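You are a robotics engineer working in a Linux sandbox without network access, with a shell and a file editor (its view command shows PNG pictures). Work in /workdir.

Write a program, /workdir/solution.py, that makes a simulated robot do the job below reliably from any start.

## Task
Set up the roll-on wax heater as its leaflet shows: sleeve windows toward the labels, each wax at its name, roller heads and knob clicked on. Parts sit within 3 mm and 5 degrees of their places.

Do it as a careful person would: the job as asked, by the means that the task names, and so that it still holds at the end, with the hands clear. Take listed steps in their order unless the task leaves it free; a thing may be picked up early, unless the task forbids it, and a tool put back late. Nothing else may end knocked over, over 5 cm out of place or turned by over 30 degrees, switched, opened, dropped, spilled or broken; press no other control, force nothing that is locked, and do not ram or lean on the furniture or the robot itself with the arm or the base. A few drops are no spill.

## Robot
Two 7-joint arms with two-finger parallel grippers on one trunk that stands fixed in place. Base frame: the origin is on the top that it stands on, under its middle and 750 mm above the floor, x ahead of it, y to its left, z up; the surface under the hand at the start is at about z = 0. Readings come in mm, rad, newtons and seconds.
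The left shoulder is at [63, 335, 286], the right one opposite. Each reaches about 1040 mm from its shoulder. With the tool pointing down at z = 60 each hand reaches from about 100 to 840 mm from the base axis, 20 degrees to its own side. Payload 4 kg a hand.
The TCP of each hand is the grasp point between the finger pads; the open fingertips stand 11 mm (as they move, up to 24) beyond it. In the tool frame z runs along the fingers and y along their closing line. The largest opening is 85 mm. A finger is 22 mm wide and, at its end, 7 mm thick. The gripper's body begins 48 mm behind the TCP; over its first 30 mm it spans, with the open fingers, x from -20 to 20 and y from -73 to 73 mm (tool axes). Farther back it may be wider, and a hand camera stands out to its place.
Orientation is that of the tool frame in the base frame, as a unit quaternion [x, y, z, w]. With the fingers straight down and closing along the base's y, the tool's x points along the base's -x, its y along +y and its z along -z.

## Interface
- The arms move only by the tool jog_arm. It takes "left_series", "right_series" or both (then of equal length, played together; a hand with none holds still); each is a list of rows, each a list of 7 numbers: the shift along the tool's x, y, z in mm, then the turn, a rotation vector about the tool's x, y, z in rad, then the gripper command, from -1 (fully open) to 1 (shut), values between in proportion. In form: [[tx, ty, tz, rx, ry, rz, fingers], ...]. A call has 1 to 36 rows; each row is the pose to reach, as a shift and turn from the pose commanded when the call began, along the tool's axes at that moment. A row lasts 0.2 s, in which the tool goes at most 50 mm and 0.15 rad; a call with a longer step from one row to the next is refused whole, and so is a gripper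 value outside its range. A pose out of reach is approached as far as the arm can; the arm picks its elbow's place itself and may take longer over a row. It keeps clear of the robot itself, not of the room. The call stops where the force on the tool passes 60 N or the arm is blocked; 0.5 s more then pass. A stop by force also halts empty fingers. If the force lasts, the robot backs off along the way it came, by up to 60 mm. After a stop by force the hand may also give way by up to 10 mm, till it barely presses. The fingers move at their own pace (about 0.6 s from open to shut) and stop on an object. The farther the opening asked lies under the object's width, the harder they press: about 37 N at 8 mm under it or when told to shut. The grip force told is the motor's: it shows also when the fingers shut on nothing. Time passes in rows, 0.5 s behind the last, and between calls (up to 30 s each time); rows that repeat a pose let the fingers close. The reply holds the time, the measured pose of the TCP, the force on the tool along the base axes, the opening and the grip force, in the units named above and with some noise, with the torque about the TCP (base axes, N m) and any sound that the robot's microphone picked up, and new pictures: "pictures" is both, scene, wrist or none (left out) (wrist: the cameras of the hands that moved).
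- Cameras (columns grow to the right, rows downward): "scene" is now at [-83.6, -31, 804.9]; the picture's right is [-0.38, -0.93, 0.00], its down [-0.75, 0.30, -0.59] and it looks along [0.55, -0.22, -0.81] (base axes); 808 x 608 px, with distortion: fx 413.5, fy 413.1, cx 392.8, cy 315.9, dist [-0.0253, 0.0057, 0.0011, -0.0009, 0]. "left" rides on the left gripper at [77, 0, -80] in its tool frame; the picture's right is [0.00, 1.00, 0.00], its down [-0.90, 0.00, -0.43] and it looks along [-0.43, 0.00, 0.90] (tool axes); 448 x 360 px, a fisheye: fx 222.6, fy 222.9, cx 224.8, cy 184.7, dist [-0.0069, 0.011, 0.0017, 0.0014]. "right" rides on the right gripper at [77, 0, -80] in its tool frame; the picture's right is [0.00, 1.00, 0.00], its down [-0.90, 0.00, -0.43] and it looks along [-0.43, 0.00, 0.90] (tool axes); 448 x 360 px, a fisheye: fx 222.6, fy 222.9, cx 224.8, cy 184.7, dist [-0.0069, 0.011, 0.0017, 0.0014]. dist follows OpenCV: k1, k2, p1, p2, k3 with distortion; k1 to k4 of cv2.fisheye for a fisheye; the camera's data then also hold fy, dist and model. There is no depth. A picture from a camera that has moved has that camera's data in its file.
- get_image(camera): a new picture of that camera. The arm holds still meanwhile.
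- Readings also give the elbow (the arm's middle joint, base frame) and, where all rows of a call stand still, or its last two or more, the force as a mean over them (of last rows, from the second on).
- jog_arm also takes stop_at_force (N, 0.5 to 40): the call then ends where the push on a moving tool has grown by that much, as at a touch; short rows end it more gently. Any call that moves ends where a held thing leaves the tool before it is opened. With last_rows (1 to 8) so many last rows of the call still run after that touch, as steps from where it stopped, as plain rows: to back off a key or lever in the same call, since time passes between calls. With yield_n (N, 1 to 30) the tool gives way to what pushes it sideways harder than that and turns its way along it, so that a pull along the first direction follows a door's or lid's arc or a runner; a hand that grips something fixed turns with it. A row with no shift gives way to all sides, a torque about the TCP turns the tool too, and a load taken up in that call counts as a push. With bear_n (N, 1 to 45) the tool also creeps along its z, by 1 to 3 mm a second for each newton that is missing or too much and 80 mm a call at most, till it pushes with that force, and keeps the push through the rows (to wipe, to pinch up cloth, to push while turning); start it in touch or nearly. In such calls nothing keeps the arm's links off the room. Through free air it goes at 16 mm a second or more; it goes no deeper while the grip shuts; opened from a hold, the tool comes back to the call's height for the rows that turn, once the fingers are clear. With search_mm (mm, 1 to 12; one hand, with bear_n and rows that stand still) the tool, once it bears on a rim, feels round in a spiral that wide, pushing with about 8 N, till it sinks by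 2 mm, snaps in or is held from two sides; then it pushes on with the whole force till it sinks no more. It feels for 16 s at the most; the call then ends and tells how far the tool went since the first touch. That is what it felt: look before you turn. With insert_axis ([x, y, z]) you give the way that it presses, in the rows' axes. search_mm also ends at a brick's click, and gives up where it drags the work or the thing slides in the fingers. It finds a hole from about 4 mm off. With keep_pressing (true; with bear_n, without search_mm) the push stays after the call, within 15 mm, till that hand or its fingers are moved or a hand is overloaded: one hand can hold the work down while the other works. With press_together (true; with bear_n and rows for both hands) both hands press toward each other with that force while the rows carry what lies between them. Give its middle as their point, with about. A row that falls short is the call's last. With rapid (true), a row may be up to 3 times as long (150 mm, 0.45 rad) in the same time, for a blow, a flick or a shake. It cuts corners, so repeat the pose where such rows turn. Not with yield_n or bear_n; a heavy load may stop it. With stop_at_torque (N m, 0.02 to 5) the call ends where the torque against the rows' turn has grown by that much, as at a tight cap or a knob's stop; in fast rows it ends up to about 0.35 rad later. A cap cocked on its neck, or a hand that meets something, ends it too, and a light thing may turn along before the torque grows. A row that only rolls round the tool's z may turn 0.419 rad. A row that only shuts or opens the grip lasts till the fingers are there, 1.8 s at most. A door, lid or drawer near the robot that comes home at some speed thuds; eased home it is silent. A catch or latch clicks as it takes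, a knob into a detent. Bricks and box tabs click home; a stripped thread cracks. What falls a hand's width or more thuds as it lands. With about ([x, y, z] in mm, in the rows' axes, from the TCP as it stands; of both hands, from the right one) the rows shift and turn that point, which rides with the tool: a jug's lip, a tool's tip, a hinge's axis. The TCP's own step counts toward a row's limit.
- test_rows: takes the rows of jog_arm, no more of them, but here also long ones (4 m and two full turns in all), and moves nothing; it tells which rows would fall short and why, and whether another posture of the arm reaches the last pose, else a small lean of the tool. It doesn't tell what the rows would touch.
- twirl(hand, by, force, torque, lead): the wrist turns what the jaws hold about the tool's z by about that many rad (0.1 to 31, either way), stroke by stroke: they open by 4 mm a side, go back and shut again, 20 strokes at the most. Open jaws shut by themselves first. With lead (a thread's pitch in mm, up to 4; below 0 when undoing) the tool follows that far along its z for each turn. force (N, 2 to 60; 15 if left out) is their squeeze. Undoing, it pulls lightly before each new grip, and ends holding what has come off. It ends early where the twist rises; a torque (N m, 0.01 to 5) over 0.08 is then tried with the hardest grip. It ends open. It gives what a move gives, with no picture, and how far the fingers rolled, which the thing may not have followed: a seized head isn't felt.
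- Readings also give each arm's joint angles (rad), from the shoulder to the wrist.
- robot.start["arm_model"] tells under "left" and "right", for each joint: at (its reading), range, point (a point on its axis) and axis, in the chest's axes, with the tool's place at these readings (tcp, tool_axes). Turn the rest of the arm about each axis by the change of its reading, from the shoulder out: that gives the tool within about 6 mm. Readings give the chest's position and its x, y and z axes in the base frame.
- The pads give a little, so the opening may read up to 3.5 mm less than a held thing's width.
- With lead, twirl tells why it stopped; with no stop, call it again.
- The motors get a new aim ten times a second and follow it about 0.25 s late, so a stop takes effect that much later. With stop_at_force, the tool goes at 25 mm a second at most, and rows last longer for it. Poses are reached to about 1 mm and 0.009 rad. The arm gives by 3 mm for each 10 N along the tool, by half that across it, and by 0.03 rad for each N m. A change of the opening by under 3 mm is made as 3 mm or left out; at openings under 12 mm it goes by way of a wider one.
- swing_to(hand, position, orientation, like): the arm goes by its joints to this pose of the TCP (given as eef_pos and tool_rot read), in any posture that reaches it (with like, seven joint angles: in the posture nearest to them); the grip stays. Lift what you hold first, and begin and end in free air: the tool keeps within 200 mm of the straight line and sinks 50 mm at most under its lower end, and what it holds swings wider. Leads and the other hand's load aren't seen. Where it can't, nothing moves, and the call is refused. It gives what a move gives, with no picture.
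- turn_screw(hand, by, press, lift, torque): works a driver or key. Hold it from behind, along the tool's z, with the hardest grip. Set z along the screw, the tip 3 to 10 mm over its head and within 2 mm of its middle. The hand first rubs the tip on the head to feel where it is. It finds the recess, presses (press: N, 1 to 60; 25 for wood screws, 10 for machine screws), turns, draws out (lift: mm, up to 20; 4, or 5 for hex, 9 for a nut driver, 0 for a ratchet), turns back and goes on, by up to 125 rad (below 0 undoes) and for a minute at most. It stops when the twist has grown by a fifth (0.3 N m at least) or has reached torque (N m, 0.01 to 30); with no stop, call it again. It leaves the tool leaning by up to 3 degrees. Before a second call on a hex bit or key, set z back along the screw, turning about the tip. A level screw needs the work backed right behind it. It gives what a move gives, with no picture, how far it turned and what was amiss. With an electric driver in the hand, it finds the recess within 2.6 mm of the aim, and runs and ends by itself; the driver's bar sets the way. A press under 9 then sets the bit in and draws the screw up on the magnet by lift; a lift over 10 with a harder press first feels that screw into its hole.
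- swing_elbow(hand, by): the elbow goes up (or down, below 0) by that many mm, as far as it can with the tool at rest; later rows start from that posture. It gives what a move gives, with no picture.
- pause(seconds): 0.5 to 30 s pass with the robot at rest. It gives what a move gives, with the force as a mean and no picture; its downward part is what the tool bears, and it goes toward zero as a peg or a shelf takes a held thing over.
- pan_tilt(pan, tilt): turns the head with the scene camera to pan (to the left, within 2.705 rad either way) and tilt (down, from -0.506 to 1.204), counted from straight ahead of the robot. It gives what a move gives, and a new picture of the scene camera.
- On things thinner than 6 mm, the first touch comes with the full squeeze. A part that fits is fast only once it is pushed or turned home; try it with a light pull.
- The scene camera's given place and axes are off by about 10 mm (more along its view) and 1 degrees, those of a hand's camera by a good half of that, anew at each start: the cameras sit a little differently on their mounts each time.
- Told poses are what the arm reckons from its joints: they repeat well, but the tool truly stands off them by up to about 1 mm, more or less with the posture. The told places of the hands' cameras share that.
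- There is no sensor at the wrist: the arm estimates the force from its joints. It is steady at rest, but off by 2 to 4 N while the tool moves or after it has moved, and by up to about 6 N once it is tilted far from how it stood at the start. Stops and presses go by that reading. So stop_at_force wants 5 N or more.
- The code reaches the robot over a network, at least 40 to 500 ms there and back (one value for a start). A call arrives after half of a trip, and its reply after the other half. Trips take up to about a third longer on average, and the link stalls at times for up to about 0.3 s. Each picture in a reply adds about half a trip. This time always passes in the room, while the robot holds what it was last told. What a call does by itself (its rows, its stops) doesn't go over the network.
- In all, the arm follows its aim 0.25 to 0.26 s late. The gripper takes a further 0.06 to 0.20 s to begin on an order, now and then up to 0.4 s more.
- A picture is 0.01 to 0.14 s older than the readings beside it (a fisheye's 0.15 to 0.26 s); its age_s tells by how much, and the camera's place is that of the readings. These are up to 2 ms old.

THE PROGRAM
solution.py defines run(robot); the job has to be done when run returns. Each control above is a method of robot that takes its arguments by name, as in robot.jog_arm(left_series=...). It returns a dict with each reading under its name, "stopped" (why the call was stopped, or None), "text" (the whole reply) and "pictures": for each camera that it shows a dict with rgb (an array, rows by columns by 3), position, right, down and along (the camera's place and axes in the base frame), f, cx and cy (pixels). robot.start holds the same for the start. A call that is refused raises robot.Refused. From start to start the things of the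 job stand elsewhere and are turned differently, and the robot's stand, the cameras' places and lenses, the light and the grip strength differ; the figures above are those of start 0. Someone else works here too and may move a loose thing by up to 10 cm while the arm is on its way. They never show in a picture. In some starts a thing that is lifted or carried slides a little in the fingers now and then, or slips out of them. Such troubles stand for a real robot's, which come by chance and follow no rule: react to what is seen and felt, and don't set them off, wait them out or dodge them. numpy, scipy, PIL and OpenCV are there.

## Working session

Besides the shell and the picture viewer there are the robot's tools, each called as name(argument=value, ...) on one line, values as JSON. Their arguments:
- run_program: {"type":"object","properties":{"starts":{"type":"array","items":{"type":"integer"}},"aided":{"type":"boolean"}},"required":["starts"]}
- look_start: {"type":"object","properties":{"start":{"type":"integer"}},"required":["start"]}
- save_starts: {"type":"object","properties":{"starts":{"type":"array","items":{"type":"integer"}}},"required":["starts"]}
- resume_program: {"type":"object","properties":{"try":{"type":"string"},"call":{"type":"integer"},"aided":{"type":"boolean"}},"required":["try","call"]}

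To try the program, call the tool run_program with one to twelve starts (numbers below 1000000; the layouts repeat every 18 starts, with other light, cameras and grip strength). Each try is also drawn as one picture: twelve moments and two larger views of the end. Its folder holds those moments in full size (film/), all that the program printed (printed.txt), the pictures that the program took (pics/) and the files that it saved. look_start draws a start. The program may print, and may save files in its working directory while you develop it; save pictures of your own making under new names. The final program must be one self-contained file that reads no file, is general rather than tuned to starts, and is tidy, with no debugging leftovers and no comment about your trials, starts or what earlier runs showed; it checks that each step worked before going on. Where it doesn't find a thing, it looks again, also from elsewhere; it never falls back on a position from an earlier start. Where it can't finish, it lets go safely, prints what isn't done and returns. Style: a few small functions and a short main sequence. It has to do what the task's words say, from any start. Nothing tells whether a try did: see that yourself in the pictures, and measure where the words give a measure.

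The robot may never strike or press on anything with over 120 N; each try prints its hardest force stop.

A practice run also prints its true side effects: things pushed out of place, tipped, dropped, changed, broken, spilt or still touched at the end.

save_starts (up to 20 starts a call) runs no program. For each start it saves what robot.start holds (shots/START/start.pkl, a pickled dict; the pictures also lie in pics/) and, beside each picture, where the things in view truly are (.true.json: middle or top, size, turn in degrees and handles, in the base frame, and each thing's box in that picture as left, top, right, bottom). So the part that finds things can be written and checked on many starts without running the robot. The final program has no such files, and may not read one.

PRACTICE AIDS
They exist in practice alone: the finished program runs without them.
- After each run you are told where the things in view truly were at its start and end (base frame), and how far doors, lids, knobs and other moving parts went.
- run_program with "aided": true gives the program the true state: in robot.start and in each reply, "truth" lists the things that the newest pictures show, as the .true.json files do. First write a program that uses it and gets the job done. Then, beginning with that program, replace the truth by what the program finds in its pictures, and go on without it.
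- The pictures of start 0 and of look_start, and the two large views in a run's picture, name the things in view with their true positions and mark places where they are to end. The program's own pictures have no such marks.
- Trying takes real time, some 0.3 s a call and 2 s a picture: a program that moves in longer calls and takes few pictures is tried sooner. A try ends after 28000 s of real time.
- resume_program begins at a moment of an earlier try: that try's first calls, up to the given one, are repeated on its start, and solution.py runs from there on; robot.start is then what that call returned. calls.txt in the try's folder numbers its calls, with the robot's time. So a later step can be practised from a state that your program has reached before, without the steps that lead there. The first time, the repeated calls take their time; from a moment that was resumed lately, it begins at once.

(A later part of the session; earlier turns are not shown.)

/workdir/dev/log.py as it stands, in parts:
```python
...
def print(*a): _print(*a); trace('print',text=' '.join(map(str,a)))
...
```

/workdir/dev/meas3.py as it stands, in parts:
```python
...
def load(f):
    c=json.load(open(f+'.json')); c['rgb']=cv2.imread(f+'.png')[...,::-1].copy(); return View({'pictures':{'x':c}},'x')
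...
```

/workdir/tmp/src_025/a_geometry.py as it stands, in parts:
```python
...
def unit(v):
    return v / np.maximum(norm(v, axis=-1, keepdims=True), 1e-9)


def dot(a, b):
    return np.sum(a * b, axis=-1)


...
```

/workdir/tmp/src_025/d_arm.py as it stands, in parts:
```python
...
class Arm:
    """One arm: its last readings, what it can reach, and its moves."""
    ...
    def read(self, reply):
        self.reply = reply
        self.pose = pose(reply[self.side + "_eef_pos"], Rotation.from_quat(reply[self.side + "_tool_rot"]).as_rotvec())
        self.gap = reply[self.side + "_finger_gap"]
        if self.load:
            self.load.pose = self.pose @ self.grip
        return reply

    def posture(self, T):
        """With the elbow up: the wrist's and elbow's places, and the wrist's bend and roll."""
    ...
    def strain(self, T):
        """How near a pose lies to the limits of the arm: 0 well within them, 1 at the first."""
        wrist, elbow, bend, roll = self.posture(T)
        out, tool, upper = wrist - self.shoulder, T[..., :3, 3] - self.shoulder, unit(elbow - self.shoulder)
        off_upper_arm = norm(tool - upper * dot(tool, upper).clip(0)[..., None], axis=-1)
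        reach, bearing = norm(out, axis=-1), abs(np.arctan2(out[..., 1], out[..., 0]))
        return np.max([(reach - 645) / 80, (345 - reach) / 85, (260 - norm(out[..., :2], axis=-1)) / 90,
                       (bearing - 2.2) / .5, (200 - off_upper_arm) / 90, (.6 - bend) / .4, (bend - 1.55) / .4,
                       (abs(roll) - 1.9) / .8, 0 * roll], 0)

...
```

```bash
cd /workdir
cat > solution.py <<'E'
import pickle
def run(robot):
    s = robot.start
    print(s["text"][:2500])
    pickle.dump({k: v for k, v in s.items() if k != "pictures"}, open("state.pkl", "wb"))
E
ls runs/026_start116/pics | tail -12; python3 - <<'E'
import json,glob,pickle,numpy as np
np.set_printoptions(suppress=True,precision=3,linewidth=170)
for f in sorted(glob.glob('/workdir/runs/026_start116/pics/*.json'))[-8:]:
    d=json.load(open(f)); print(f[-20:],{k:d[k] for k in ('position','right','down','along') if k in d})
s=pickle.load(open(sorted(glob.glob('/workdir/shots/*/start.pkl'))[0],'rb'))
print(json.dumps(s['arm_model'])[:3000])
E
```

```text
269_right.json
269_right.png
271_right.json
271_right.png
279_right.json
279_right.png
289_right.json
289_right.png
292_right.json
292_right.png
298_right.json
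298_right.png
/pics/261_right.json {'position': [140.3, -416.2, 292.5], 'right': [-0.2158, 0.9156, 0.3394], 'down': [0.9634, 0.143, 0.2267], 'along': [0.159, 0.376, -0.9129]}
/pics/264_right.json {'position': [289.0, -275.8, 252.5], 'right': [-0.6466, -0.6542, 0.3924], 'down': [-0.5208, 0.7545, 0.3994], 'along': [-0.5573, 0.054, -0.8285]}
/pics/269_right.json {'position': [71.9, -205.5, 261.5], 'right': [-0.2651, 0.8878, -0.3764], 'down': [0.8685, 0.3894, 0.3066], 'along': [0.4187, -0.2457, -0.8743]}
/pics/271_right.json {'position': [148.9, -99.4, 119.1], 'right': [0.9986, 0.0526, 0.0009], 'down': [0.0291, -0.5658, 0.824], 'along': [0.0438, -0.8229, -0.5665]}
/pics/279_right.json {'position': [562.6, -559.2, 254.5], 'right': [0.9667, -0.2561, -0.0071], 'down': [-0.2167, -0.8026, -0.5557], 'along': [0.1366, 0.5388, -0.8313]}
/pics/289_right.json {'position': [556.6, -606.7, 206.4], 'right': [-0.9665, 0.2519, 0.0507], 'down': [0.2312, 0.7669, 0.5987], 'along': [0.112, 0.5903, -0.7993]}
/pics/292_right.json {'position': [590.0, -422.2, 206.5], 'right': [0.9663, -0.2522, 0.0516], 'down': [-0.2327, -0.7702, 0.5938], 'along': [-0.1101, -0.5858, -0.803]}
/pics/298_right.json {'position': [414.9, -470.8, 135.4], 'right': [0.267, 0.9637, 0.0006], 'down': [0.3194, -0.0891, 0.9434], 'along': [0.9092, -0.2518, -0.3316]}
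{"left": {"at": [0.56461, 0.53302, -0.26512, 0.97197, 0.13387, 1.65143, 2.35864], "range": [[-3.05433, 3.05433], [-2.19911, 2.19911], [-3.05433, 3.05433], [0.03491, 2.53073], [-3.05433, 3.05433], [-2.04204, 2.04204], [-3.05433, 3.05433]], "point": [[60.0, 330.0, -128.3], [62.9, 334.5, 0.0], [156.6, 282.7, 181.2], [242.4, 221.1, 363.3], [385.1, 70.0, 380.9], [459.8, -4.6, 389.4], [459.6, -4.7, 221.9]], "axis": [[0.0, 0.0, -1.0], [0.5351, 0.8448, 0.0], [0.4293, -0.2719, 0.8613], [0.707, 0.6945, -0.1331], [0.7062, -0.7035, 0.0804], [0.7058, 0.7085, -0.0001], [-0.0002, 0.0001, -1.0]], "slides": [false, false, false, false, false, false, false], "tcp": [459.6, -4.7, 79.9], "tool_axes": [[-1.0, 0.0005, 0.0002], [0.0005, 1.0, 0.0001], [-0.0002, 0.0001, -1.0]]}, "right": {"at": [-0.14067, 0.16354, 0.47543, 1.51111, -0.07435, 1.48545, -2.52479], "range": [[-3.05433, 3.05433], [-2.19911, 2.19911], [-3.05433, 3.05433], [0.03491, 2.53073], [-3.05433, 3.05433], [-2.04204, 2.04204], [-3.05433, 3.05433]], "point": [[60.0, -330.0, -128.3], [59.2, -335.3, 0.0], [92.3, -346.4, 207.6], [129.8, -346.0, 414.7], [302.8, -461.0, 396.4], [389.0, -521.9, 387.3], [389.0, -521.8, 219.9]], "axis": [[0.0, 0.0, 1.0], [0.1401, 0.9901, 0.0], [-0.1612, 0.0228, -0.9867], [0.5718, 0.817, -0.0745], [-0.8126, 0.5765, 0.0856], [0.5786, 0.8156, -0.0006], [0.0005, 0.0003, 1.0]], "slides": [false, false, false, false, false, false, false], "tcp": [389.0, -521.9, 77.8], "tool_axes": [[-1.0, 0.0002, 0.0005], [0.0002, 1.0, -0.0003], [-0.0005, -0.0003, -1.0]]}}
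```

resume_program(try="026_start116", call=267)

```text
start 116: the program ran to its end; ended at 743 s after 0 calls; force stops 0; side effects: wx sleeve0 is still touched; picture: runs/027_start116/film.png
truly, at the start (base frame, mm): heater dock middle [355.0, -281.0, 32.0], turned -45.0 degrees; heating sleeve middle [-5.0, -229.0, 44.0], turned 10.0 degrees; honey roll-on cartridge middle [684.0, -587.0, 25.0], turned -62.0 degrees; roller cover middle [249.0, -337.0, 20.0], turned 18.0 degrees; heating sleeve middle [58.0, -103.0, 52.0], turned 72.0 degrees; rose roll-on cartridge middle [401.0, -637.0, 25.0], turned -149.0 degrees; roller cover middle [173.0, -124.0, 20.0], turned 90.0 degrees; heating sleeve middle [105.0, 22.0, 51.0], turned 77.0 degrees; aloe roll-on cartridge middle [281.0, -504.0, 13.0], turned 106.0 degrees; roller cover middle [260.0, -107.0, 20.0], turned -135.0 degrees; roller head middle [428.0, -520.0, 23.0], turned -45.0 degrees; roller head middle [477.0, -470.0, 23.0], turned -45.0 degrees; roller head middle [527.0, -421.0, 23.0], turned -45.0 degrees; heat knob middle [183.0, -298.0, 18.0], turned -111.0 degrees; wax heater leaflet middle [502.0, -149.0, 133.0], turned -44.0 degrees; wax board middle [325.0, -311.0, 4.0], turned -45.0 degrees
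truly, at the end (base frame, mm): heater dock middle [355.0, -281.0, 32.0], turned -45.0 degrees; heating sleeve middle [544.0, -570.0, 199.0], turned 91.0 degrees; honey roll-on cartridge middle [684.0, -587.0, 25.0], turned -62.0 degrees; roller cover middle [249.0, -337.0, 20.0], turned 18.0 degrees; heating sleeve middle [286.0, -201.0, 68.0], turned -45.0 degrees; rose roll-on cartridge middle [401.0, -637.0, 25.0], turned -149.0 degrees; roller cover middle [173.0, -124.0, 20.0], turned 90.0 degrees; heating sleeve middle [346.0, -262.0, 68.0], turned -45.0 degrees; aloe roll-on cartridge middle [281.0, -504.0, 13.0], turned 106.0 degrees; roller cover middle [260.0, -107.0, 20.0], turned -135.0 degrees; roller head middle [428.0, -520.0, 23.0], turned -45.0 degrees; roller head middle [477.0, -470.0, 23.0], turned -45.0 degrees; roller head middle [527.0, -421.0, 23.0], turned -45.0 degrees; heat knob middle [448.0, -369.0, 54.0], turned 108.0 degrees; client towel middle [773.0, -635.0, 29.0], its own corners [[739.0, -735.0, 3.0], [772.0, -603.0, 3.0], [849.0, -504.0, 3.0], [717.0, -724.0, 29.0]], 19% lying open; wax board middle [325.0, -311.0, 4.0], turned -45.0 degrees
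time: 743.4
left_eef_pos: [360.0, 529.9, 415.8]
left_tool_rot: [0.955, 0.297, -0.001, 0.001]
left_contact_force: [1.1, -0.5, 0.6]
left_wrist_torque: [0.07, 0.04, -0.06]
left_finger_gap: 85.0
left_gripper_force: 0.3
left_joint angles: [-0.508, 0.11, 0.098, 1.393, -0.012, 1.641, 0.002]
left_elbow: [98.1, 358.1, 703.9]
right_eef_pos: [507.3, -567.5, 230.8]
right_tool_rot: [0.861, -0.385, 0.229, -0.24]
right_contact_force: [1.4, -2.3, -0.9]
right_wrist_torque: [-0.06, 0.32, 0.06]
right_finger_gap: 38.1
right_gripper_force: 41.5
right_joint angles: [-1.525, 0.634, -1.018, 1.827, 3.035, -0.6, 3.081]
right_elbow: [63.0, -575.1, 628.0]
right hand out of reach, approached as far as the arm can: row 4 (row 4: joint 5, 7 at its end (1 is at the shoulder); short by 2.0 mm and 0.07 rad)
right joints allow a turn about the tool's z of: [6.283, 0.0]
chest position: [-0.2, -0.0, 285.9]
chest axes: [[1.0, 0.0, 0.0], [0.0, 1.0, 0.0], [0.0, 0.0, 1.0]]
head pan, tilt: [0.068, 0.965]
```

```bash
cd /workdir && cat dev/log.py && cat > dev/t_flip.py <<'E'
exec(open('/workdir/dev/common.py').read())
def recs(f):
    with open(f,'rb') as h:
        while True:
            try: n,a,r=pickle.load(h)
            except Exception: return
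            if n!='note': yield n,a,r
for f in sorted(glob.glob('/workdir/runs/%s/log.pkl'%sys.argv[1])):
    J=[];sw=0;ref=[]
    for i,(n,a,r) in enumerate(recs(f)):
        sw+=n=='swing_to'
        if not isinstance(r,dict): ref.append((i,n,str(r)[:40])); continue
        for s in ('left','right'):
            if s+'_joint angles' in r: J.append([i,*r[s+'_joint angles']])
    if len(J)<100: continue
    J=np.array(J); fl=J[J[:,6]<0]
    print(f[14:-8],'swings',sw,'min j6 %.2f max|j5| %.2f max|j7| %.2f max|j3| %.2f'%(J[:,6].min(),abs(J[:,5]).max(),abs(J[:,7]).max(),abs(J[:,3]).max()),'flipped calls',sorted(set(fl[:,0].astype(int).tolist()))[:1],len(fl),ref[:2])
E
python3 dev/t_flip.py '0[12]*'
```

```text
import pickle as _pickle, time as _time
_REC=[]
def trace(tag,**data):
    if _REC: _REC[0].note(tag,dict(data,call=_REC[0].n,cpu=_time.process_time()))
class _Rec:
    def __init__(s, robot):
        s._r=robot; s.start=robot.start; s.Refused=robot.Refused; s._f=open('log.pkl','wb'); s.n=0; s._dump(('start',{},robot.start)); _REC.append(s)
    def _dump(s,x):
        n,a,r=x
        if isinstance(r,dict):
            r=dict(r); r['pictures']={k:{**p,'rgb':cv2.imencode('.png',p['rgb'],[cv2.IMWRITE_PNG_COMPRESSION,6])[1]} for k,p in (r.get('pictures') or {}).items()}
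        _pickle.dump((n,a,r),s._f); s._f.flush()
    def note(s,tag,data): _pickle.dump(('note',tag,data),s._f); s._f.flush()
    def __getattr__(s,n):
        def f(**a):
            s.n+=1
            try: r=getattr(s._r,n)(**a)
            except s.Refused as e:
                s._dump((n,a,str(e))); raise
            s._dump((n,a,r)); return r
        return f
_run=run
_print=print
def print(*a): _print(*a); trace('print',text=' '.join(map(str,a)))
def run(robot): return _run(_Rec(robot))
010_start3 swings 0 min j6 0.83 max|j5| 0.17 max|j7| 0.94 max|j3| 0.22 flipped calls [] 0 []
011_start3 swings 0 min j6 0.87 max|j5| 0.20 max|j7| 1.30 max|j3| 0.41 flipped calls [] 0 []
012_start3 swings 2 min j6 0.31 max|j5| 0.72 max|j7| 2.53 max|j3| 0.87 flipped calls [] 0 []
013_start2 swings 3 min j6 0.38 max|j5| 1.02 max|j7| 2.51 max|j3| 1.26 flipped calls [] 0 []
013_start3 swings 3 min j6 0.26 max|j5| 0.73 max|j7| 2.55 max|j3| 0.93 flipped calls [] 0 []
013_start9 swings 3 min j6 0.25 max|j5| 0.80 max|j7| 2.53 max|j3| 1.03 flipped calls [] 0 []
014_start14 swings 3 min j6 0.27 max|j5| 0.93 max|j7| 2.50 max|j3| 0.96 flipped calls [] 0 []
015_start1 swings 3 min j6 0.31 max|j5| 0.86 max|j7| 2.47 max|j3| 1.49 flipped calls [] 0 []
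015_start13 swings 4 min j6 0.29 max|j5| 1.42 max|j7| 2.54 max|j3| 2.82 flipped calls [] 0 []
015_start4 swings 3 min j6 0.32 max|j5| 0.83 max|j7| 2.55 max|j3| 1.26 flipped calls [] 0 []
015_start8 swings 3 min j6 0.57 max|j5| 0.79 max|j7| 2.37 max|j3| 1.36 flipped calls [] 0 []
016_start12 swings 3 min j6 0.31 max|j5| 1.10 max|j7| 2.53 max|j3| 1.08 flipped calls [] 0 []
016_start15 swings 3 min j6 0.36 max|j5| 0.91 max|j7| 2.48 max|j3| 1.16 flipped calls [] 0 []
016_start16 swings 3 min j6 0.35 max|j5| 0.95 max|j7| 2.57 max|j3| 1.09 flipped calls [] 0 []
016_start7 swings 3 min j6 0.42 max|j5| 1.10 max|j7| 2.58 max|j3| 1.59 flipped calls [] 0 []
017_start38 swings 3 min j6 0.44 max|j5| 0.89 max|j7| 2.71 max|j3| 1.04 flipped calls [] 0 []
017_start39 swings 3 min j6 0.29 max|j5| 0.76 max|j7| 2.62 max|j3| 0.95 flipped calls [] 0 []
017_start45 swings 3 min j6 0.26 max|j5| 0.81 max|j7| 2.54 max|j3| 0.95 flipped calls [] 0 []
017_start49 swings 3 min j6 0.20 max|j5| 1.41 max|j7| 2.60 max|j3| 1.21 flipped calls [] 0 []
018_start56 swings 3 min j6 0.44 max|j5| 0.88 max|j7| 2.67 max|j3| 1.24 flipped calls [] 0 []
018_start58 swings 3 min j6 0.32 max|j5| 0.84 max|j7| 2.72 max|j3| 1.23 flipped calls [] 0 []
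018_start60 swings 3 min j6 0.27 max|j5| 1.47 max|j7| 2.53 max|j3| 1.13 flipped calls [] 0 []
018_start64 swings 4 min j6 0.30 max|j5| 1.29 max|j7| 2.50 max|j3| 2.92 flipped calls [] 0 []
018_start65 swings 7 min j6 0.34 max|j5| 1.25 max|j7| 2.40 max|j3| 2.95 flipped calls [] 0 []
018_start68 swings 3 min j6 0.27 max|j5| 1.29 max|j7| 2.76 max|j3| 0.99 flipped calls [] 0 []
019_start1 swings 3 min j6 0.42 max|j5| 0.64 max|j7| 2.56 max|j3| 1.49 flipped calls [] 0 []
019_start8 swings 3 min j6 0.46 max|j5| 0.73 max|j7| 2.37 max|j3| 1.38 flipped calls [] 0 []
020_start1 swings 3 min j6 0.57 max|j5| 0.66 max|j7| 2.55 max|j3| 1.49 flipped calls [] 0 []
020_start5 swings 3 min j6 0.30 max|j5| 0.79 max|j7| 2.72 max|j3| 0.87 flipped calls [] 0 []
020_start8 swings 3 min j6 0.49 max|j5| 0.70 max|j7| 2.37 max|j3| 1.33 flipped calls [] 0 []
021_start74 swings 3 min j6 0.44 max|j5| 0.86 max|j7| 2.37 max|j3| 0.92 flipped calls [] 0 []
021_start75 swings 3 min j6 0.31 max|j5| 0.78 max|j7| 2.59 max|j3| 0.92 flipped calls [] 0 []
021_start76 swings 3 min j6 0.31 max|j5| 0.81 max|j7| 2.52 max|j3| 1.14 flipped calls [] 0 []
023_start84 swings 3 min j6 0.33 max|j5| 1.10 max|j7| 2.48 max|j3| 1.01 flipped calls [] 0 []
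023_start88 swings 3 min j6 0.36 max|j5| 1.23 max|j7| 2.66 max|j3| 1.23 flipped calls [] 0 []
024_start82 swings 4 min j6 0.27 max|j5| 1.36 max|j7| 2.30 max|j3| 2.97 flipped calls [] 0 []
024_start83 swings 7 min j6 0.34 max|j5| 1.30 max|j7| 2.59 max|j3| 2.95 flipped calls [] 0 []
024_start85 swings 4 min j6 0.05 max|j5| 1.34 max|j7| 2.44 max|j3| 2.81 flipped calls [] 0 []
024_start86 swings 3 min j6 0.27 max|j5| 0.94 max|j7| 2.52 max|j3| 0.96 flipped calls [] 0 []
024_start87 swings 3 min j6 0.34 max|j5| 0.97 max|j7| 2.56 max|j3| 1.25 flipped calls [] 0 []
024_start89 swings 3 min j6 0.32 max|j5| 0.71 max|j7| 2.39 max|j3| 0.95 flipped calls [] 0 []
024_start91 swings 3 min j6 0.29 max|j5| 1.03 max|j7| 2.52 max|j3| 1.12 flipped calls [] 0 []
024_start92 swings 3 min j6 0.25 max|j5| 0.91 max|j7| 2.52 max|j3| 1.12 flipped calls [] 0 []
024_start97 swings 4 min j6 0.27 max|j5| 1.22 max|j7| 2.56 max|j3| 2.77 flipped calls [] 0 []
024_start98 swings 4 min j6 0.32 max|j5| 1.43 max|j7| 2.51 max|j3| 1.56 flipped calls [] 0 []
```

resume_program(try="026_start116", call=257)

```text
start 116: the program ran to its end; ended at 725 s after 0 calls; force stops 0; side effects: none; picture: runs/028_start116/film.png
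truly, at the start (base frame, mm): heater dock middle [355.0, -281.0, 32.0], turned -45.0 degrees; heating sleeve middle [-5.0, -229.0, 44.0], turned 10.0 degrees; honey roll-on cartridge middle [684.0, -587.0, 25.0], turned -62.0 degrees; roller cover middle [249.0, -337.0, 20.0], turned 18.0 degrees; heating sleeve middle [58.0, -103.0, 52.0], turned 72.0 degrees; rose roll-on cartridge middle [401.0, -637.0, 25.0], turned -149.0 degrees; roller cover middle [173.0, -124.0, 20.0], turned 90.0 degrees; heating sleeve middle [105.0, 22.0, 51.0], turned 77.0 degrees; aloe roll-on cartridge middle [281.0, -504.0, 13.0], turned 106.0 degrees; roller cover middle [260.0, -107.0, 20.0], turned -135.0 degrees; roller head middle [428.0, -520.0, 23.0], turned -45.0 degrees; roller head middle [477.0, -470.0, 23.0], turned -45.0 degrees; roller head middle [527.0, -421.0, 23.0], turned -45.0 degrees; heat knob middle [183.0, -298.0, 18.0], turned -111.0 degrees; wax heater leaflet middle [502.0, -149.0, 133.0], turned -44.0 degrees; wax board middle [325.0, -311.0, 4.0], turned -45.0 degrees
truly, at the end (base frame, mm): heater dock middle [355.0, -281.0, 32.0], turned -45.0 degrees; heating sleeve middle [573.0, -515.0, 52.0], turned -15.0 degrees; honey roll-on cartridge middle [684.0, -587.0, 25.0], turned -62.0 degrees; roller cover middle [249.0, -337.0, 20.0], turned 18.0 degrees; heating sleeve middle [286.0, -201.0, 68.0], turned -45.0 degrees; rose roll-on cartridge middle [401.0, -637.0, 25.0], turned -149.0 degrees; roller cover middle [173.0, -124.0, 20.0], turned 90.0 degrees; heating sleeve middle [346.0, -262.0, 68.0], turned -45.0 degrees; aloe roll-on cartridge middle [281.0, -504.0, 13.0], turned 106.0 degrees; roller cover middle [260.0, -107.0, 20.0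], turned -135.0 degrees; roller head middle [428.0, -520.0, 23.0], turned -45.0 degrees; roller head middle [477.0, -470.0, 23.0], turned -45.0 degrees; roller head middle [527.0, -421.0, 23.0], turned -45.0 degrees; heat knob middle [448.0, -369.0, 54.0], turned 108.0 degrees; wax board middle [325.0, -311.0, 4.0], turned -45.0 degrees; client towel middle [773.0, -635.0, 29.0], its own corners [[739.0, -735.0, 3.0], [772.0, -603.0, 3.0], [849.0, -504.0, 3.0], [717.0, -724.0, 29.0]], 19% lying open
time: 724.6
left_eef_pos: [359.9, 529.9, 415.9]
left_tool_rot: [0.955, 0.297, -0.001, 0.001]
left_contact_force: [1.2, -0.4, 0.6]
left_wrist_torque: [0.07, 0.04, -0.06]
left_finger_gap: 85.0
left_gripper_force: 0.3
left_joint angles: [-0.508, 0.11, 0.098, 1.393, -0.012, 1.641, 0.002]
left_elbow: [98.1, 357.1, 703.9]
right_eef_pos: [522.5, -501.4, 133.7]
right_tool_rot: [0.124, 0.915, -0.052, 0.38]
right_contact_force: [2.7, -3.0, -1.8]
right_wrist_torque: [0.09, 0.21, -0.01]
right_finger_gap: 58.4
right_gripper_force: 0.1
right_joint angles: [-0.812, 0.559, -0.517, 2.389, 2.906, 0.55, 0.457]
right_elbow: [207.0, -494.1, 644.0]
chest position: [-0.2, -0.0, 285.9]
chest axes: [[1.0, 0.0, 0.0], [0.0, 1.0, 0.0], [0.0, 0.0, 1.0]]
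head pan, tilt: [0.068, 0.965]
```

```bash
cd /workdir && cat > dev/t_under.py <<'E'
exec(open('/workdir/dev/common.py').read())
exec(open('/workdir/dev/t_flip.py').read().split('for f in sorted')[0].split('\n',1)[1])
def under(a,T):
    w,e,b,r=a.posture(T); return float(T[:3,2]@unit(np.cross(np.cross(Z,w-a.shoulder),w-e)))
for k in ('027','028'):
    s=pickle.load(open('/workdir/runs/%s_start116/state.pkl'%k,'rb'))
    class R: start=s
    a=Arm(R,'right'); print(k,under(a,a.pose),a.strain(a.pose),a.posture(a.pose)[2:],'arm_model' in s)
print([k for k in pickle.load(open('/workdir/runs/027_start116/state.pkl','rb'))],s['stopped'])
A=[]
for f in sorted(glob.glob('/workdir/runs/0[12]*/log.pkl')):
    arms=None;U=[]
    for i,(n,_,r) in enumerate(recs(f)):
        if not isinstance(r,dict) or 'right_eef_pos' not in r: continue
        if not arms:
            class R: start=r
            arms=[Arm(R,s) for s in ('left','right')]
        for a in arms:
            a.read(r); U.append((under(a,a.pose),i,*r[a.side+'_joint angles'][2:],float(a.strain(a.pose))))
    if len(U)>200: print(f[14:-8],np.array(min(U))); A+=U
A=np.array(A); print(np.percentile(A[:,0],[0,.01,.1,1,5]))
E
python3 dev/t_under.py; cat dev/plan_all.sh; head -30 dev/t_drop.py
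```

```text
027 0.4754488790598481 0.0 (np.float64(0.864143120857932), np.float64(0.6171173917050228)) True
028 -0.5073973603581229 0.727320052079893 (np.float64(0.5451006467245506), np.float64(-0.06954716095808162)) True
['stopped', 'text', 'time', 'left_eef_pos', 'left_tool_rot', 'left_contact_force', 'left_wrist_torque', 'left_finger_gap', 'left_gripper_force', 'left_joint angles', 'left_elbow', 'right_eef_pos', 'right_tool_rot', 'right_contact_force', 'right_wrist_torque', 'right_finger_gap', 'right_gripper_force', 'right_joint angles', 'right_elbow', 'right hand out of reach, approached as far as the arm can', "right joints allow a turn about the tool's z of", 'chest position', 'chest axes', 'head pan, tilt', 'arm_model'] None
013_start2 [  0.2  169.    -0.3    2.25  -1.02   0.41   2.21   0.59]
013_start3 [  0.25 414.     0.09   2.34  -0.18   0.26  -2.45   0.94]
013_start9 [  0.24 435.     0.07   2.45  -0.12   0.25   0.62   0.91]
014_start14 [  0.26 381.    -0.12   2.33   0.24   0.27  -0.2    0.85]
015_start1 [  0.28 388.    -0.26   2.3    0.46   0.31   1.15   0.8 ]
015_start13 [  0.04 167.    -0.1    2.44   1.42   0.29  -2.51   0.91]
015_start4 [  0.27 418.    -0.01   2.39   0.76   0.38   0.51   0.68]
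015_start8 [ 0.5  53.    0.07  2.45 -0.41  0.57  0.07  0.89]
016_start12 [  0.19 424.     0.28   2.43  -1.1    0.45  -0.33   0.79]
016_start15 [ 0.34 53.   -0.13  2.44 -0.29  0.36  0.41  0.87]
016_start16 [  0.29 426.    -0.07   2.44  -0.56   0.36  -0.46   0.85]
016_start7 [  0.3  351.    -0.03   2.2   -0.74   0.42   0.83   0.42]
017_start38 [  0.28 412.     0.18   2.34  -0.89   0.46  -0.44   0.53]
017_start39 [ 0.29 56.   -0.05  2.3   0.08  0.29  0.54  0.77]
017_start45 [  0.25 392.     0.03   2.44  -0.07   0.26   0.59   0.87]
017_start49 [  0.03 174.     0.07   2.45   1.41   0.2   -2.5    0.91]
018_start56 [  0.28 433.     0.17   2.34  -0.88   0.46  -0.45   0.53]
018_start58 [  0.27 391.     0.07   2.39   0.65   0.35   0.62   0.67]
018_start60 [ 0.13 70.    0.27  2.11 -1.47  1.   -0.24 -0.  ]
018_start64 [  0.19 245.    -0.19   2.1   -1.29   0.94  -0.28   0.  ]
018_start65 [  0.3  391.     2.63   1.61  -0.66   0.6    2.08   0.58]
018_start68 [  0.26 370.     0.09   2.33  -0.15   0.27  -2.46   0.92]
019_start1 [  0.39 124.    -0.25   2.46   0.27   0.42   0.73   0.97]
019_start8 [ 0.44 55.    0.05  2.34  0.2   0.46 -1.44  0.48]
020_start5 [ 0.29 78.   -0.3   2.42 -0.11  0.3   0.56  0.81]
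020_start8 [ 0.42 64.   -0.01  2.04  0.44  0.49  0.52  0.28]
021_start74 [  0.27 415.     0.13   2.34  -0.86   0.44  -0.46   0.55]
021_start75 [ 0.29 56.   -0.2   2.29  0.32  0.32  0.33  0.76]
021_start76 [  0.27 383.    -0.02   2.39   0.76   0.38   0.51   0.68]
023_start84 [  0.18 428.     0.21   2.43  -1.1    0.42  -0.34   0.81]
023_start88 [  0.28 422.     0.     2.44  -0.66   0.37  -0.36   0.87]
024_start82 [  0.08 168.    -0.23   1.72  -1.31   0.49  -1.02   0.  ]
024_start83 [  0.32 468.     2.64   1.59  -0.6    0.59   2.     0.5 ]
024_start85 [  0.05 174.    -2.74   2.43   0.36   0.05  -1.36   0.89]
024_start86 [  0.26 395.     0.14   2.34  -0.27   0.27  -2.33   0.92]
024_start87 [ 0.32 53.   -0.12  2.45 -0.13  0.34  0.34  0.91]
024_start89 [  0.3  397.     0.19   2.3   -0.31   0.32   0.9    0.75]
024_start91 [  0.27 437.    -0.2    2.31   0.37   0.29   1.24   0.82]
024_start92 [  0.24 421.    -0.08   2.37   0.16   0.26  -0.15   0.88]
024_start97 [  0.21 514.    -0.09   2.23   1.22   0.62   0.35   0.09]
024_start98 [  0.29 512.    -0.22   2.32   0.38   0.32   1.11   0.76]
[0.03 0.04 0.2  0.37 0.55]
cd /workdir; (OMP_NUM_THREADS=1 python3 dev/t_plan.py 0 1 5 6 7 8 12 17 3 > tmp/p1 2>&1 & OMP_NUM_THREADS=1 python3 dev/t_plan.py 10 11 13 14 15 16 2 4 9 > tmp/p2 2>&1; wait); cat tmp/p1 tmp/p2 | sed -E 's/ [a-z]+:\.( |$)/ /g; s/ [a-z]+:\.( |$)/ /g;s/ [a-z]+:\.( |$)/ /g;s/ [a-z]+:\.( |$)/ /g; s/ o20.20//g'
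exec(open('/workdir/dev/t_plan.py').read().split("if __name__")[0])
# parts dropped at random along their way: is there a plan?
seed=int(sys.argv[1]); rng=np.random.default_rng(seed); t_end=time.time()+float(sys.argv[2]); out=[]
while time.time()<t_end:
    s=int(rng.integers(18)); b=make_bench(s); steps=leaflet_steps(b.dock); k=int(rng.integers(13))
    for step in steps[:k]:
        part=[p for p in b.loose if p.kind==step.kind][0]; part.pose=step.goal; step.part=part; b.loose.remove(part); b.seated.append(part)
    step=steps[k]; part=[p for p in b.loose if p.kind==step.kind][0]
    for _ in range(50):
        f=rng.random()**2; xy=((1-f)*part.middle+f*step.goal[:3,3]+rng.normal(0,30,3))*(1,1,0)
        ri=int(rng.choice(6,p=[.3,.2,.2,.075,.075,.15] if part.shape.size[2]<50 else [.15,.35,.35,.07,.07,.01])); turn=[0*X,PI/2*X,-PI/2*X,PI/2*Y,-PI/2*Y,PI*X][ri]
        T=pose(xy,rng.uniform(0,2*PI)*Z)@resting(part.shape,turn,b.ground(xy))
        if clearance((T@part.shape.blocks)[None],np.concatenate([TRUNK,solids(b.things(part))]))[0]>0: break
    part.pose=T; t0=time.time(); m=choose_move(b,part,step)
    gap=clearance((T@part.shape.blocks)[None],solids(b.things(part)))[0]
    out.append((s,k,part.kind,ri,m is not None,T))
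    if m is None or time.time()-t0>25: print(s,part.kind,'rest',ri,'at dock',place(inv(b.dock.pose),part.middle).round(),'gap %.0f'%gap,'NONE' if m is None else 'cost %.1f'%m.cost,'%.0fs'%(time.time()-t0),flush=True)
print(len(out),'cases',sum(not o[4] for o in out),'none'); pickle.dump(out,open('/workdir/tmp/drop%d.pkl'%seed,'wb'))
```

```bash
cd /workdir && sh dev/plan_all.sh > tmp/plan_before.txt 2>&1; python3 - <<'E'
def sub(p,a,b):
    s=open(p).read(); assert s.count(a)==1,(p,a,s.count(a)); open(p,'w').write(s.replace(a,b))
p='src/d_arm.py'
sub(p,'''        reach, bearing = norm(out, axis=-1), abs(np.arctan2(out[..., 1], out[..., 0]))
''','''        reach, bearing = norm(out, axis=-1), abs(np.arctan2(out[..., 1], out[..., 0]))
        droop = dot(T[..., :3, 2], unit(np.cross(np.cross(Z, out), wrist - elbow)))     # below 0 the wrist flips over
''')
sub(p,'''(abs(roll) - 1.9) / .8, 0 * roll], 0)''','''(.2 - droop) / .2, (abs(roll) - 1.9) / .8, 0 * roll], 0)''')
E
sh dev/plan_all.sh > tmp/plan_after.txt 2>&1; diff <(sed -E 's/\([0-9]+s\)//g' tmp/plan_before.txt) <(sed -E 's/\([0-9]+s\)//g' tmp/plan_after.txt); echo ---; cat tmp/plan_after.txt; cat dev/t_plan.py
```

```text
1c1
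< 0 ro:[3.9 45>45 w50]. al:[6.2 0>0 w50][3.8 45>45 w50]. 
---
> 0 ro:[4.2 30>60 w50]. al:[6.2 0>0 w50][3.8 45>45 w50]. 
3,4c3,4
< 5 sl:[2.8 30>30 w38]. sl:[16.7 45>45 w62 o9/9][5.8 30>60 w62]. al:[3.8 45>45 w50]. 
< 6 kn:[7.0 14>45 w30 o20/9]. 
---
> 5 sl:[2.8 30>30 w38]. sl:[17.3 45>45 w62 o9/9][5.8 45>45 w62]. al:[3.8 45>45 w50]. 
> 6 kn:[7.2 14>45 w30 o20/9]. 
6c6
< 8 kn:[4.5 30>30 w30]. sl:S0.20[8.6 60>60 w38]. ho:[4.9 0>0 w26][3.7 30>60 w26]. ro:[3.7 30>60 w26]. al:[5.0 30>60 w50]. co:[4.0 30>30 w56]. co:[6.4 0>0 w56 o9/9]
---
> 8 kn:[4.5 30>30 w30]. sl:S0.20[8.7 60>60 w38]. ho:[4.9 0>0 w26][3.7 30>60 w26]. ro:[3.7 30>60 w26]. al:[5.0 30>60 w50]. co:[4.0 30>30 w56]. co:[6.4 0>0 w56 o9/9]
10c10
< 10 sl:S0.50[6.8 30>30 w38 o45/20]. ro:[6.0 15>15 w26][3.7 30>60 w26]. al:[5.4 30>60 w50]. 
---
> 10 sl:S0.50[6.8 30>30 w38 o45/20]. ro:[6.0 15>15 w26][3.7 30>60 w26]. al:[6.1 0>0 w50][4.4 30>60 w50]. 
17c17
< 4 sl:[2.9 15>15 w62]. 
---
> 4 sl:[3.1 15>15 w62]. 
---
0 ro:[4.2 30>60 w50]. al:[6.2 0>0 w50][3.8 45>45 w50].(5s) 
1 al:[5.2 35>60 w50]. co:[6.5 0>0 w56 o9/9] 
5 sl:[2.8 30>30 w38]. sl:[17.3 45>45 w62 o9/9][5.8 45>45 w62]. al:[3.8 45>45 w50]. 
6 kn:[7.2 14>45 w30 o20/9]. 
7 kn:[5.4 30>30 w30 o9/20]. al:[5.7 0>0 w50][4.1 45>45 w50].(7s) co:[4.0 30>30 w56]. 
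8 kn:[4.5 30>30 w30]. sl:S0.20[8.7 60>60 w38]. ho:[4.9 0>0 w26][3.7 30>60 w26].(6s) ro:[3.7 30>60 w26]. al:[5.0 30>60 w50]. co:[4.0 30>30 w56]. co:[6.4 0>0 w56 o9/9]
12 
17 
3 
10 sl:S0.50[6.8 30>30 w38 o45/20]. ro:[6.0 15>15 w26][3.7 30>60 w26].(5s) al:[6.1 0>0 w50][4.4 30>60 w50].(4s) 
11 kn:[OTHER 5.8 15>15 w30] co:[8.0 45>45 w56]. co:[7.8 45>45 w56 o9/20]. co:[OTHER 5.5 2>15 w56].
13 ho:[8.3 15>15 w50][5.1 30>60 w50]. 
14 sl:S0.35[6.7 45>45 w38 o27/20]. al:[5.7 35>60 w50]. 
15 kn:[4.0 15>30 w30]. sl:[2.0 21>30 w38]. 
16 ho:[5.5 29>60 w50]. 
2 sl:[2.8 30>30 w62]. 
4 sl:[3.1 15>15 w62]. 
9 
exec(open('/workdir/dev/common.py').read())
import json
class FR:
    def __init__(s,st): s.start=st
def truth_things(s):
    out={}
    for f in ('scene','left','right'):
        for t in json.load(open(f'/workdir/shots/{s}/pics/000_{f}.true.json'))['things']:
            if t['name'] in KIND: out[(t['name'],tuple(t['centre']))]=t
    return list(out.values())
def thing_of(t,board,rng):
    k=KIND[t['name']]; sh=SHAPES[k]; tilt=t['tilt']; h=t['foot_top_z'][1]-t['foot_top_z'][0]
    R=pose(turn=np.radians(t['yaw'])*Z)
    if tilt>60:
        ax=X if abs(h-sh.size[1])<abs(h-sh.size[0]) else Y
        R=R@pose(turn=np.radians(tilt)*ax*rng.choice([-1,1]))
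    elif tilt>2:
        y=place(inv(board.pose),np.array(t['centre'])); a=board.pose[:3,0]*-np.sign(y[1]) if abs(abs(y[1])-100)<abs(abs(y[0])-380) else board.pose[:3,1]*np.sign(y[0])
        R=pose(turn=np.radians(tilt)*a)@R
    T=pose(t['centre'])@R@pose(-CEN[k]*Z)
    if k=='leaflet': T=T@pose((0,-96.5,0))
    if tilt<=2: T[2,3]=t['foot_top_z'][0]
    th=Thing(k,T); th.score=1; return th
def make_bench(s,seed=0):
    rng=np.random.default_rng(seed)
    st=pickle.load(open(f'/workdir/shots/{s}/start.pkl','rb')); b=Bench(FR(st)); tr=truth_things(s)
    b.dock=thing_of([t for t in tr if t['name']=='heater dock'][0],None,rng)
    bt=[t for t in tr if t['name']=='wax board']
    b.board=thing_of(bt[0],None,rng) if bt else Thing('board',b.dock.pose@pose((0,-42,-8)))
    b.leaflet=thing_of([t for t in tr if 'leaflet' in t['name']][0],None,rng)
    b.loose=[thing_of(t,b.board,rng) for t in tr if KIND[t['name']] in PARTS]
    b.arms.sort(key=lambda arm: norm(arm.shoulder - b.dock.middle)); b.headroom=125
    for a in b.arms: a.pose=pose(a.shoulder + (300, 200 * a.sign, 130), (a.sign * .6 + PI) * Z) @ DOWN; a.parked=True
    return b
read_labels=lambda dock: WAXES
def dry(b):
    out=[]
    for step in leaflet_steps(b.dock):
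        txt=step.kind[:2]+':'; t0=time.time()
        for part in [p for p in b.loose if p.kind==step.kind]:
            m=choose_move(b,part,step)
            if m: break
        for n in range(5):
            if m is None: txt+='NONE%s'%part.middle.round(); break
            a=m.arm; part.pose=skewed(part,m.skew); txt+=("S%.2f"%m.skew if m.skew else ""); pre=part.pose@m.grip@pose(-BACK_OFF*Z); a.load=None; a.gap=85
            r1=b.route(a,pre,m.opening); a.pose=raised(part.pose@m.grip,25); a.gap=m.width; a.load=part; a.grip=inv(m.grip)
            goal=raised(m.end@m.grip,step.depth+HOVER if m.seats else 25); r2=b.route(a,goal,m.width); a.load=None; a.pose=m.end@m.grip@pose(-BACK_OFF*Z)
            lean=lambda T: int(round(np.degrees(np.arccos(-T[2,2].clip(-1,1)))))
            plain=m.seats and m.cost<3.6 and r1 is not None and r2 is not None and a is b.arms[0]
            txt+='.' if plain else '[%s%.1f %d>%d w%d o%d/%d%s%s]'%('' if a is b.arms[0] else 'OTHER ',m.cost,lean(part.pose@m.grip),lean(m.end@m.grip),m.width,m.opening-m.width,m.release-m.width,' NOROUTE1' if r1 is None else '',' NOROUTE2' if r2 is None else '')
            if a is not b.arms[0]: a.pose=pose(a.shoulder + (300, 200 * a.sign, 130), (a.sign * .6 + PI) * Z) @ DOWN
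            part.pose=righted(part,m.end) if .7<m.end[2,2]<.99 else m.end
            if m.seats: break
            m=choose_move(b,part,step)
        part.pose=step.goal; step.part=part; b.loose.remove(part); b.seated.append(part)
        out.append(txt+('(%.0fs)'%(time.time()-t0) if time.time()-t0>4 else ''))
    return ' '.join(out)
if __name__=='__main__':
    for s in map(int,sys.argv[1:]): print(s,dry(make_bench(s)),flush=True)
```

```bash
cd /workdir && cat > dev/t_oor.py <<'E'
exec(open('/workdir/dev/common.py').read())
exec(open('/workdir/dev/t_flip.py').read().split('for f in sorted')[0].split('\n',1)[1])
P={}
for f in sorted(glob.glob('/workdir/runs/0[12]*/log.pkl')):
    for i,(n,a,r) in enumerate(recs(f)):
        if isinstance(r,dict):
            if 'out of reach' in r['text']: print(f[14:-8],i,a.get('stop_at_force'),[v for k,v in r.items() if 'out of reach' in k])
            if n=='swing_to': P.setdefault(a['hand'],[]).append(r[a['hand']+'_joint angles'])
for k,v in P.items(): print(k,np.median(v,0),np.std(v,0))
E
python3 dev/t_oor.py | cut -c1-220; cat dev/x_turn.py | head -40
```

```text
015_start8 142 None ["row 3 (row 3: the arm would meet the robot's body; short by 28.0 mm and 0.035 rad)"]
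015_start8 143 None ["row 3 (row 3: the arm would meet the robot's body; short by 27.0 mm and 0.035 rad)"]
015_start8 144 None ["row 3 (row 3: the arm would meet the robot's body; short by 28.0 mm and 0.035 rad)"]
015_start8 145 None ["row 3 (row 3: the arm would meet the robot's body; short by 28.0 mm and 0.035 rad)"]
015_start8 146 None ["row 3 (row 3: the arm would meet the robot's body; short by 28.0 mm and 0.035 rad)"]
015_start8 147 None ["row 3 (row 3: the arm would meet the robot's body; short by 28.0 mm and 0.035 rad)"]
015_start8 148 None ["row 3 (row 3: the arm would meet the robot's body; short by 28.0 mm and 0.035 rad)"]
015_start8 149 None ["row 3 (row 3: the arm would meet the robot's body; short by 28.0 mm and 0.035 rad)"]
015_start8 150 None ["row 3 (row 3: the arm would meet the robot's body; short by 28.0 mm and 0.035 rad)"]
015_start8 151 None ["row 3 (row 3: the arm would meet the robot's body; short by 28.0 mm and 0.035 rad)"]
015_start8 152 None ["row 3 (row 3: the arm would meet the robot's body; short by 28.0 mm and 0.035 rad)"]
015_start8 153 None ["row 3 (row 3: the arm would meet the robot's body; short by 28.0 mm and 0.035 rad)"]
015_start8 154 None ["row 3 (row 3: the arm would meet the robot's body; short by 28.0 mm and 0.035 rad)"]
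015_start8 155 None ["row 3 (row 3: the arm would meet the robot's body; short by 28.0 mm and 0.035 rad)"]
015_start8 156 None ["row 3 (row 3: the arm would meet the robot's body; short by 28.0 mm and 0.035 rad)"]
left [-0.53  0.11  0.07  1.39 -0.01  1.64  0.  ] [0.02 0.   0.03 0.   0.   0.   0.  ]
right [-0.53  0.11  0.08  1.39 -0.01  1.64  0.  ] [0.04 0.   0.04 0.   0.01 0.   0.01]
_take=take_stock
def take_stock(bench):
    _take(bench); arm=bench.arms[0]; done=[]
    def turn_over(bench,kind,seq):
        for turn in seq:
            c=[p for p in bench.loose if p.kind==kind and p.score>SURE and p not in done]
            c.sort(key=lambda p:(p.pose[2,2]>.7,abs(norm((p.middle-arm.shoulder)[:2])-450)))
            part=inspect(bench,c[0],.5)
            if not part: return
            m=min(moves(bench,arm,part,part.pose,0,resting_places(bench,part,turn),None),key=lambda m:m.cost,default=None)
            if not m: return print('no way to turn',kind)
            pick(bench,arm,part,m); set_down(bench,arm,m.end,m.release)
        done.append(part)
    sx,sy=[PI/2*X,-PI/2*X],[PI/2*Y,-PI/2*Y]
    for kind,seq in (('head',[sx]),('head',[sy]),('cover',[sy]),('cover',[sx,[PI*X]]),('knob',[sx,[PI*X]])):
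        tried('turn',turn_over,bench,kind,seq)
    print('prelude over',_REC[0].n)
    bench.loose=[]; _take(bench)
```

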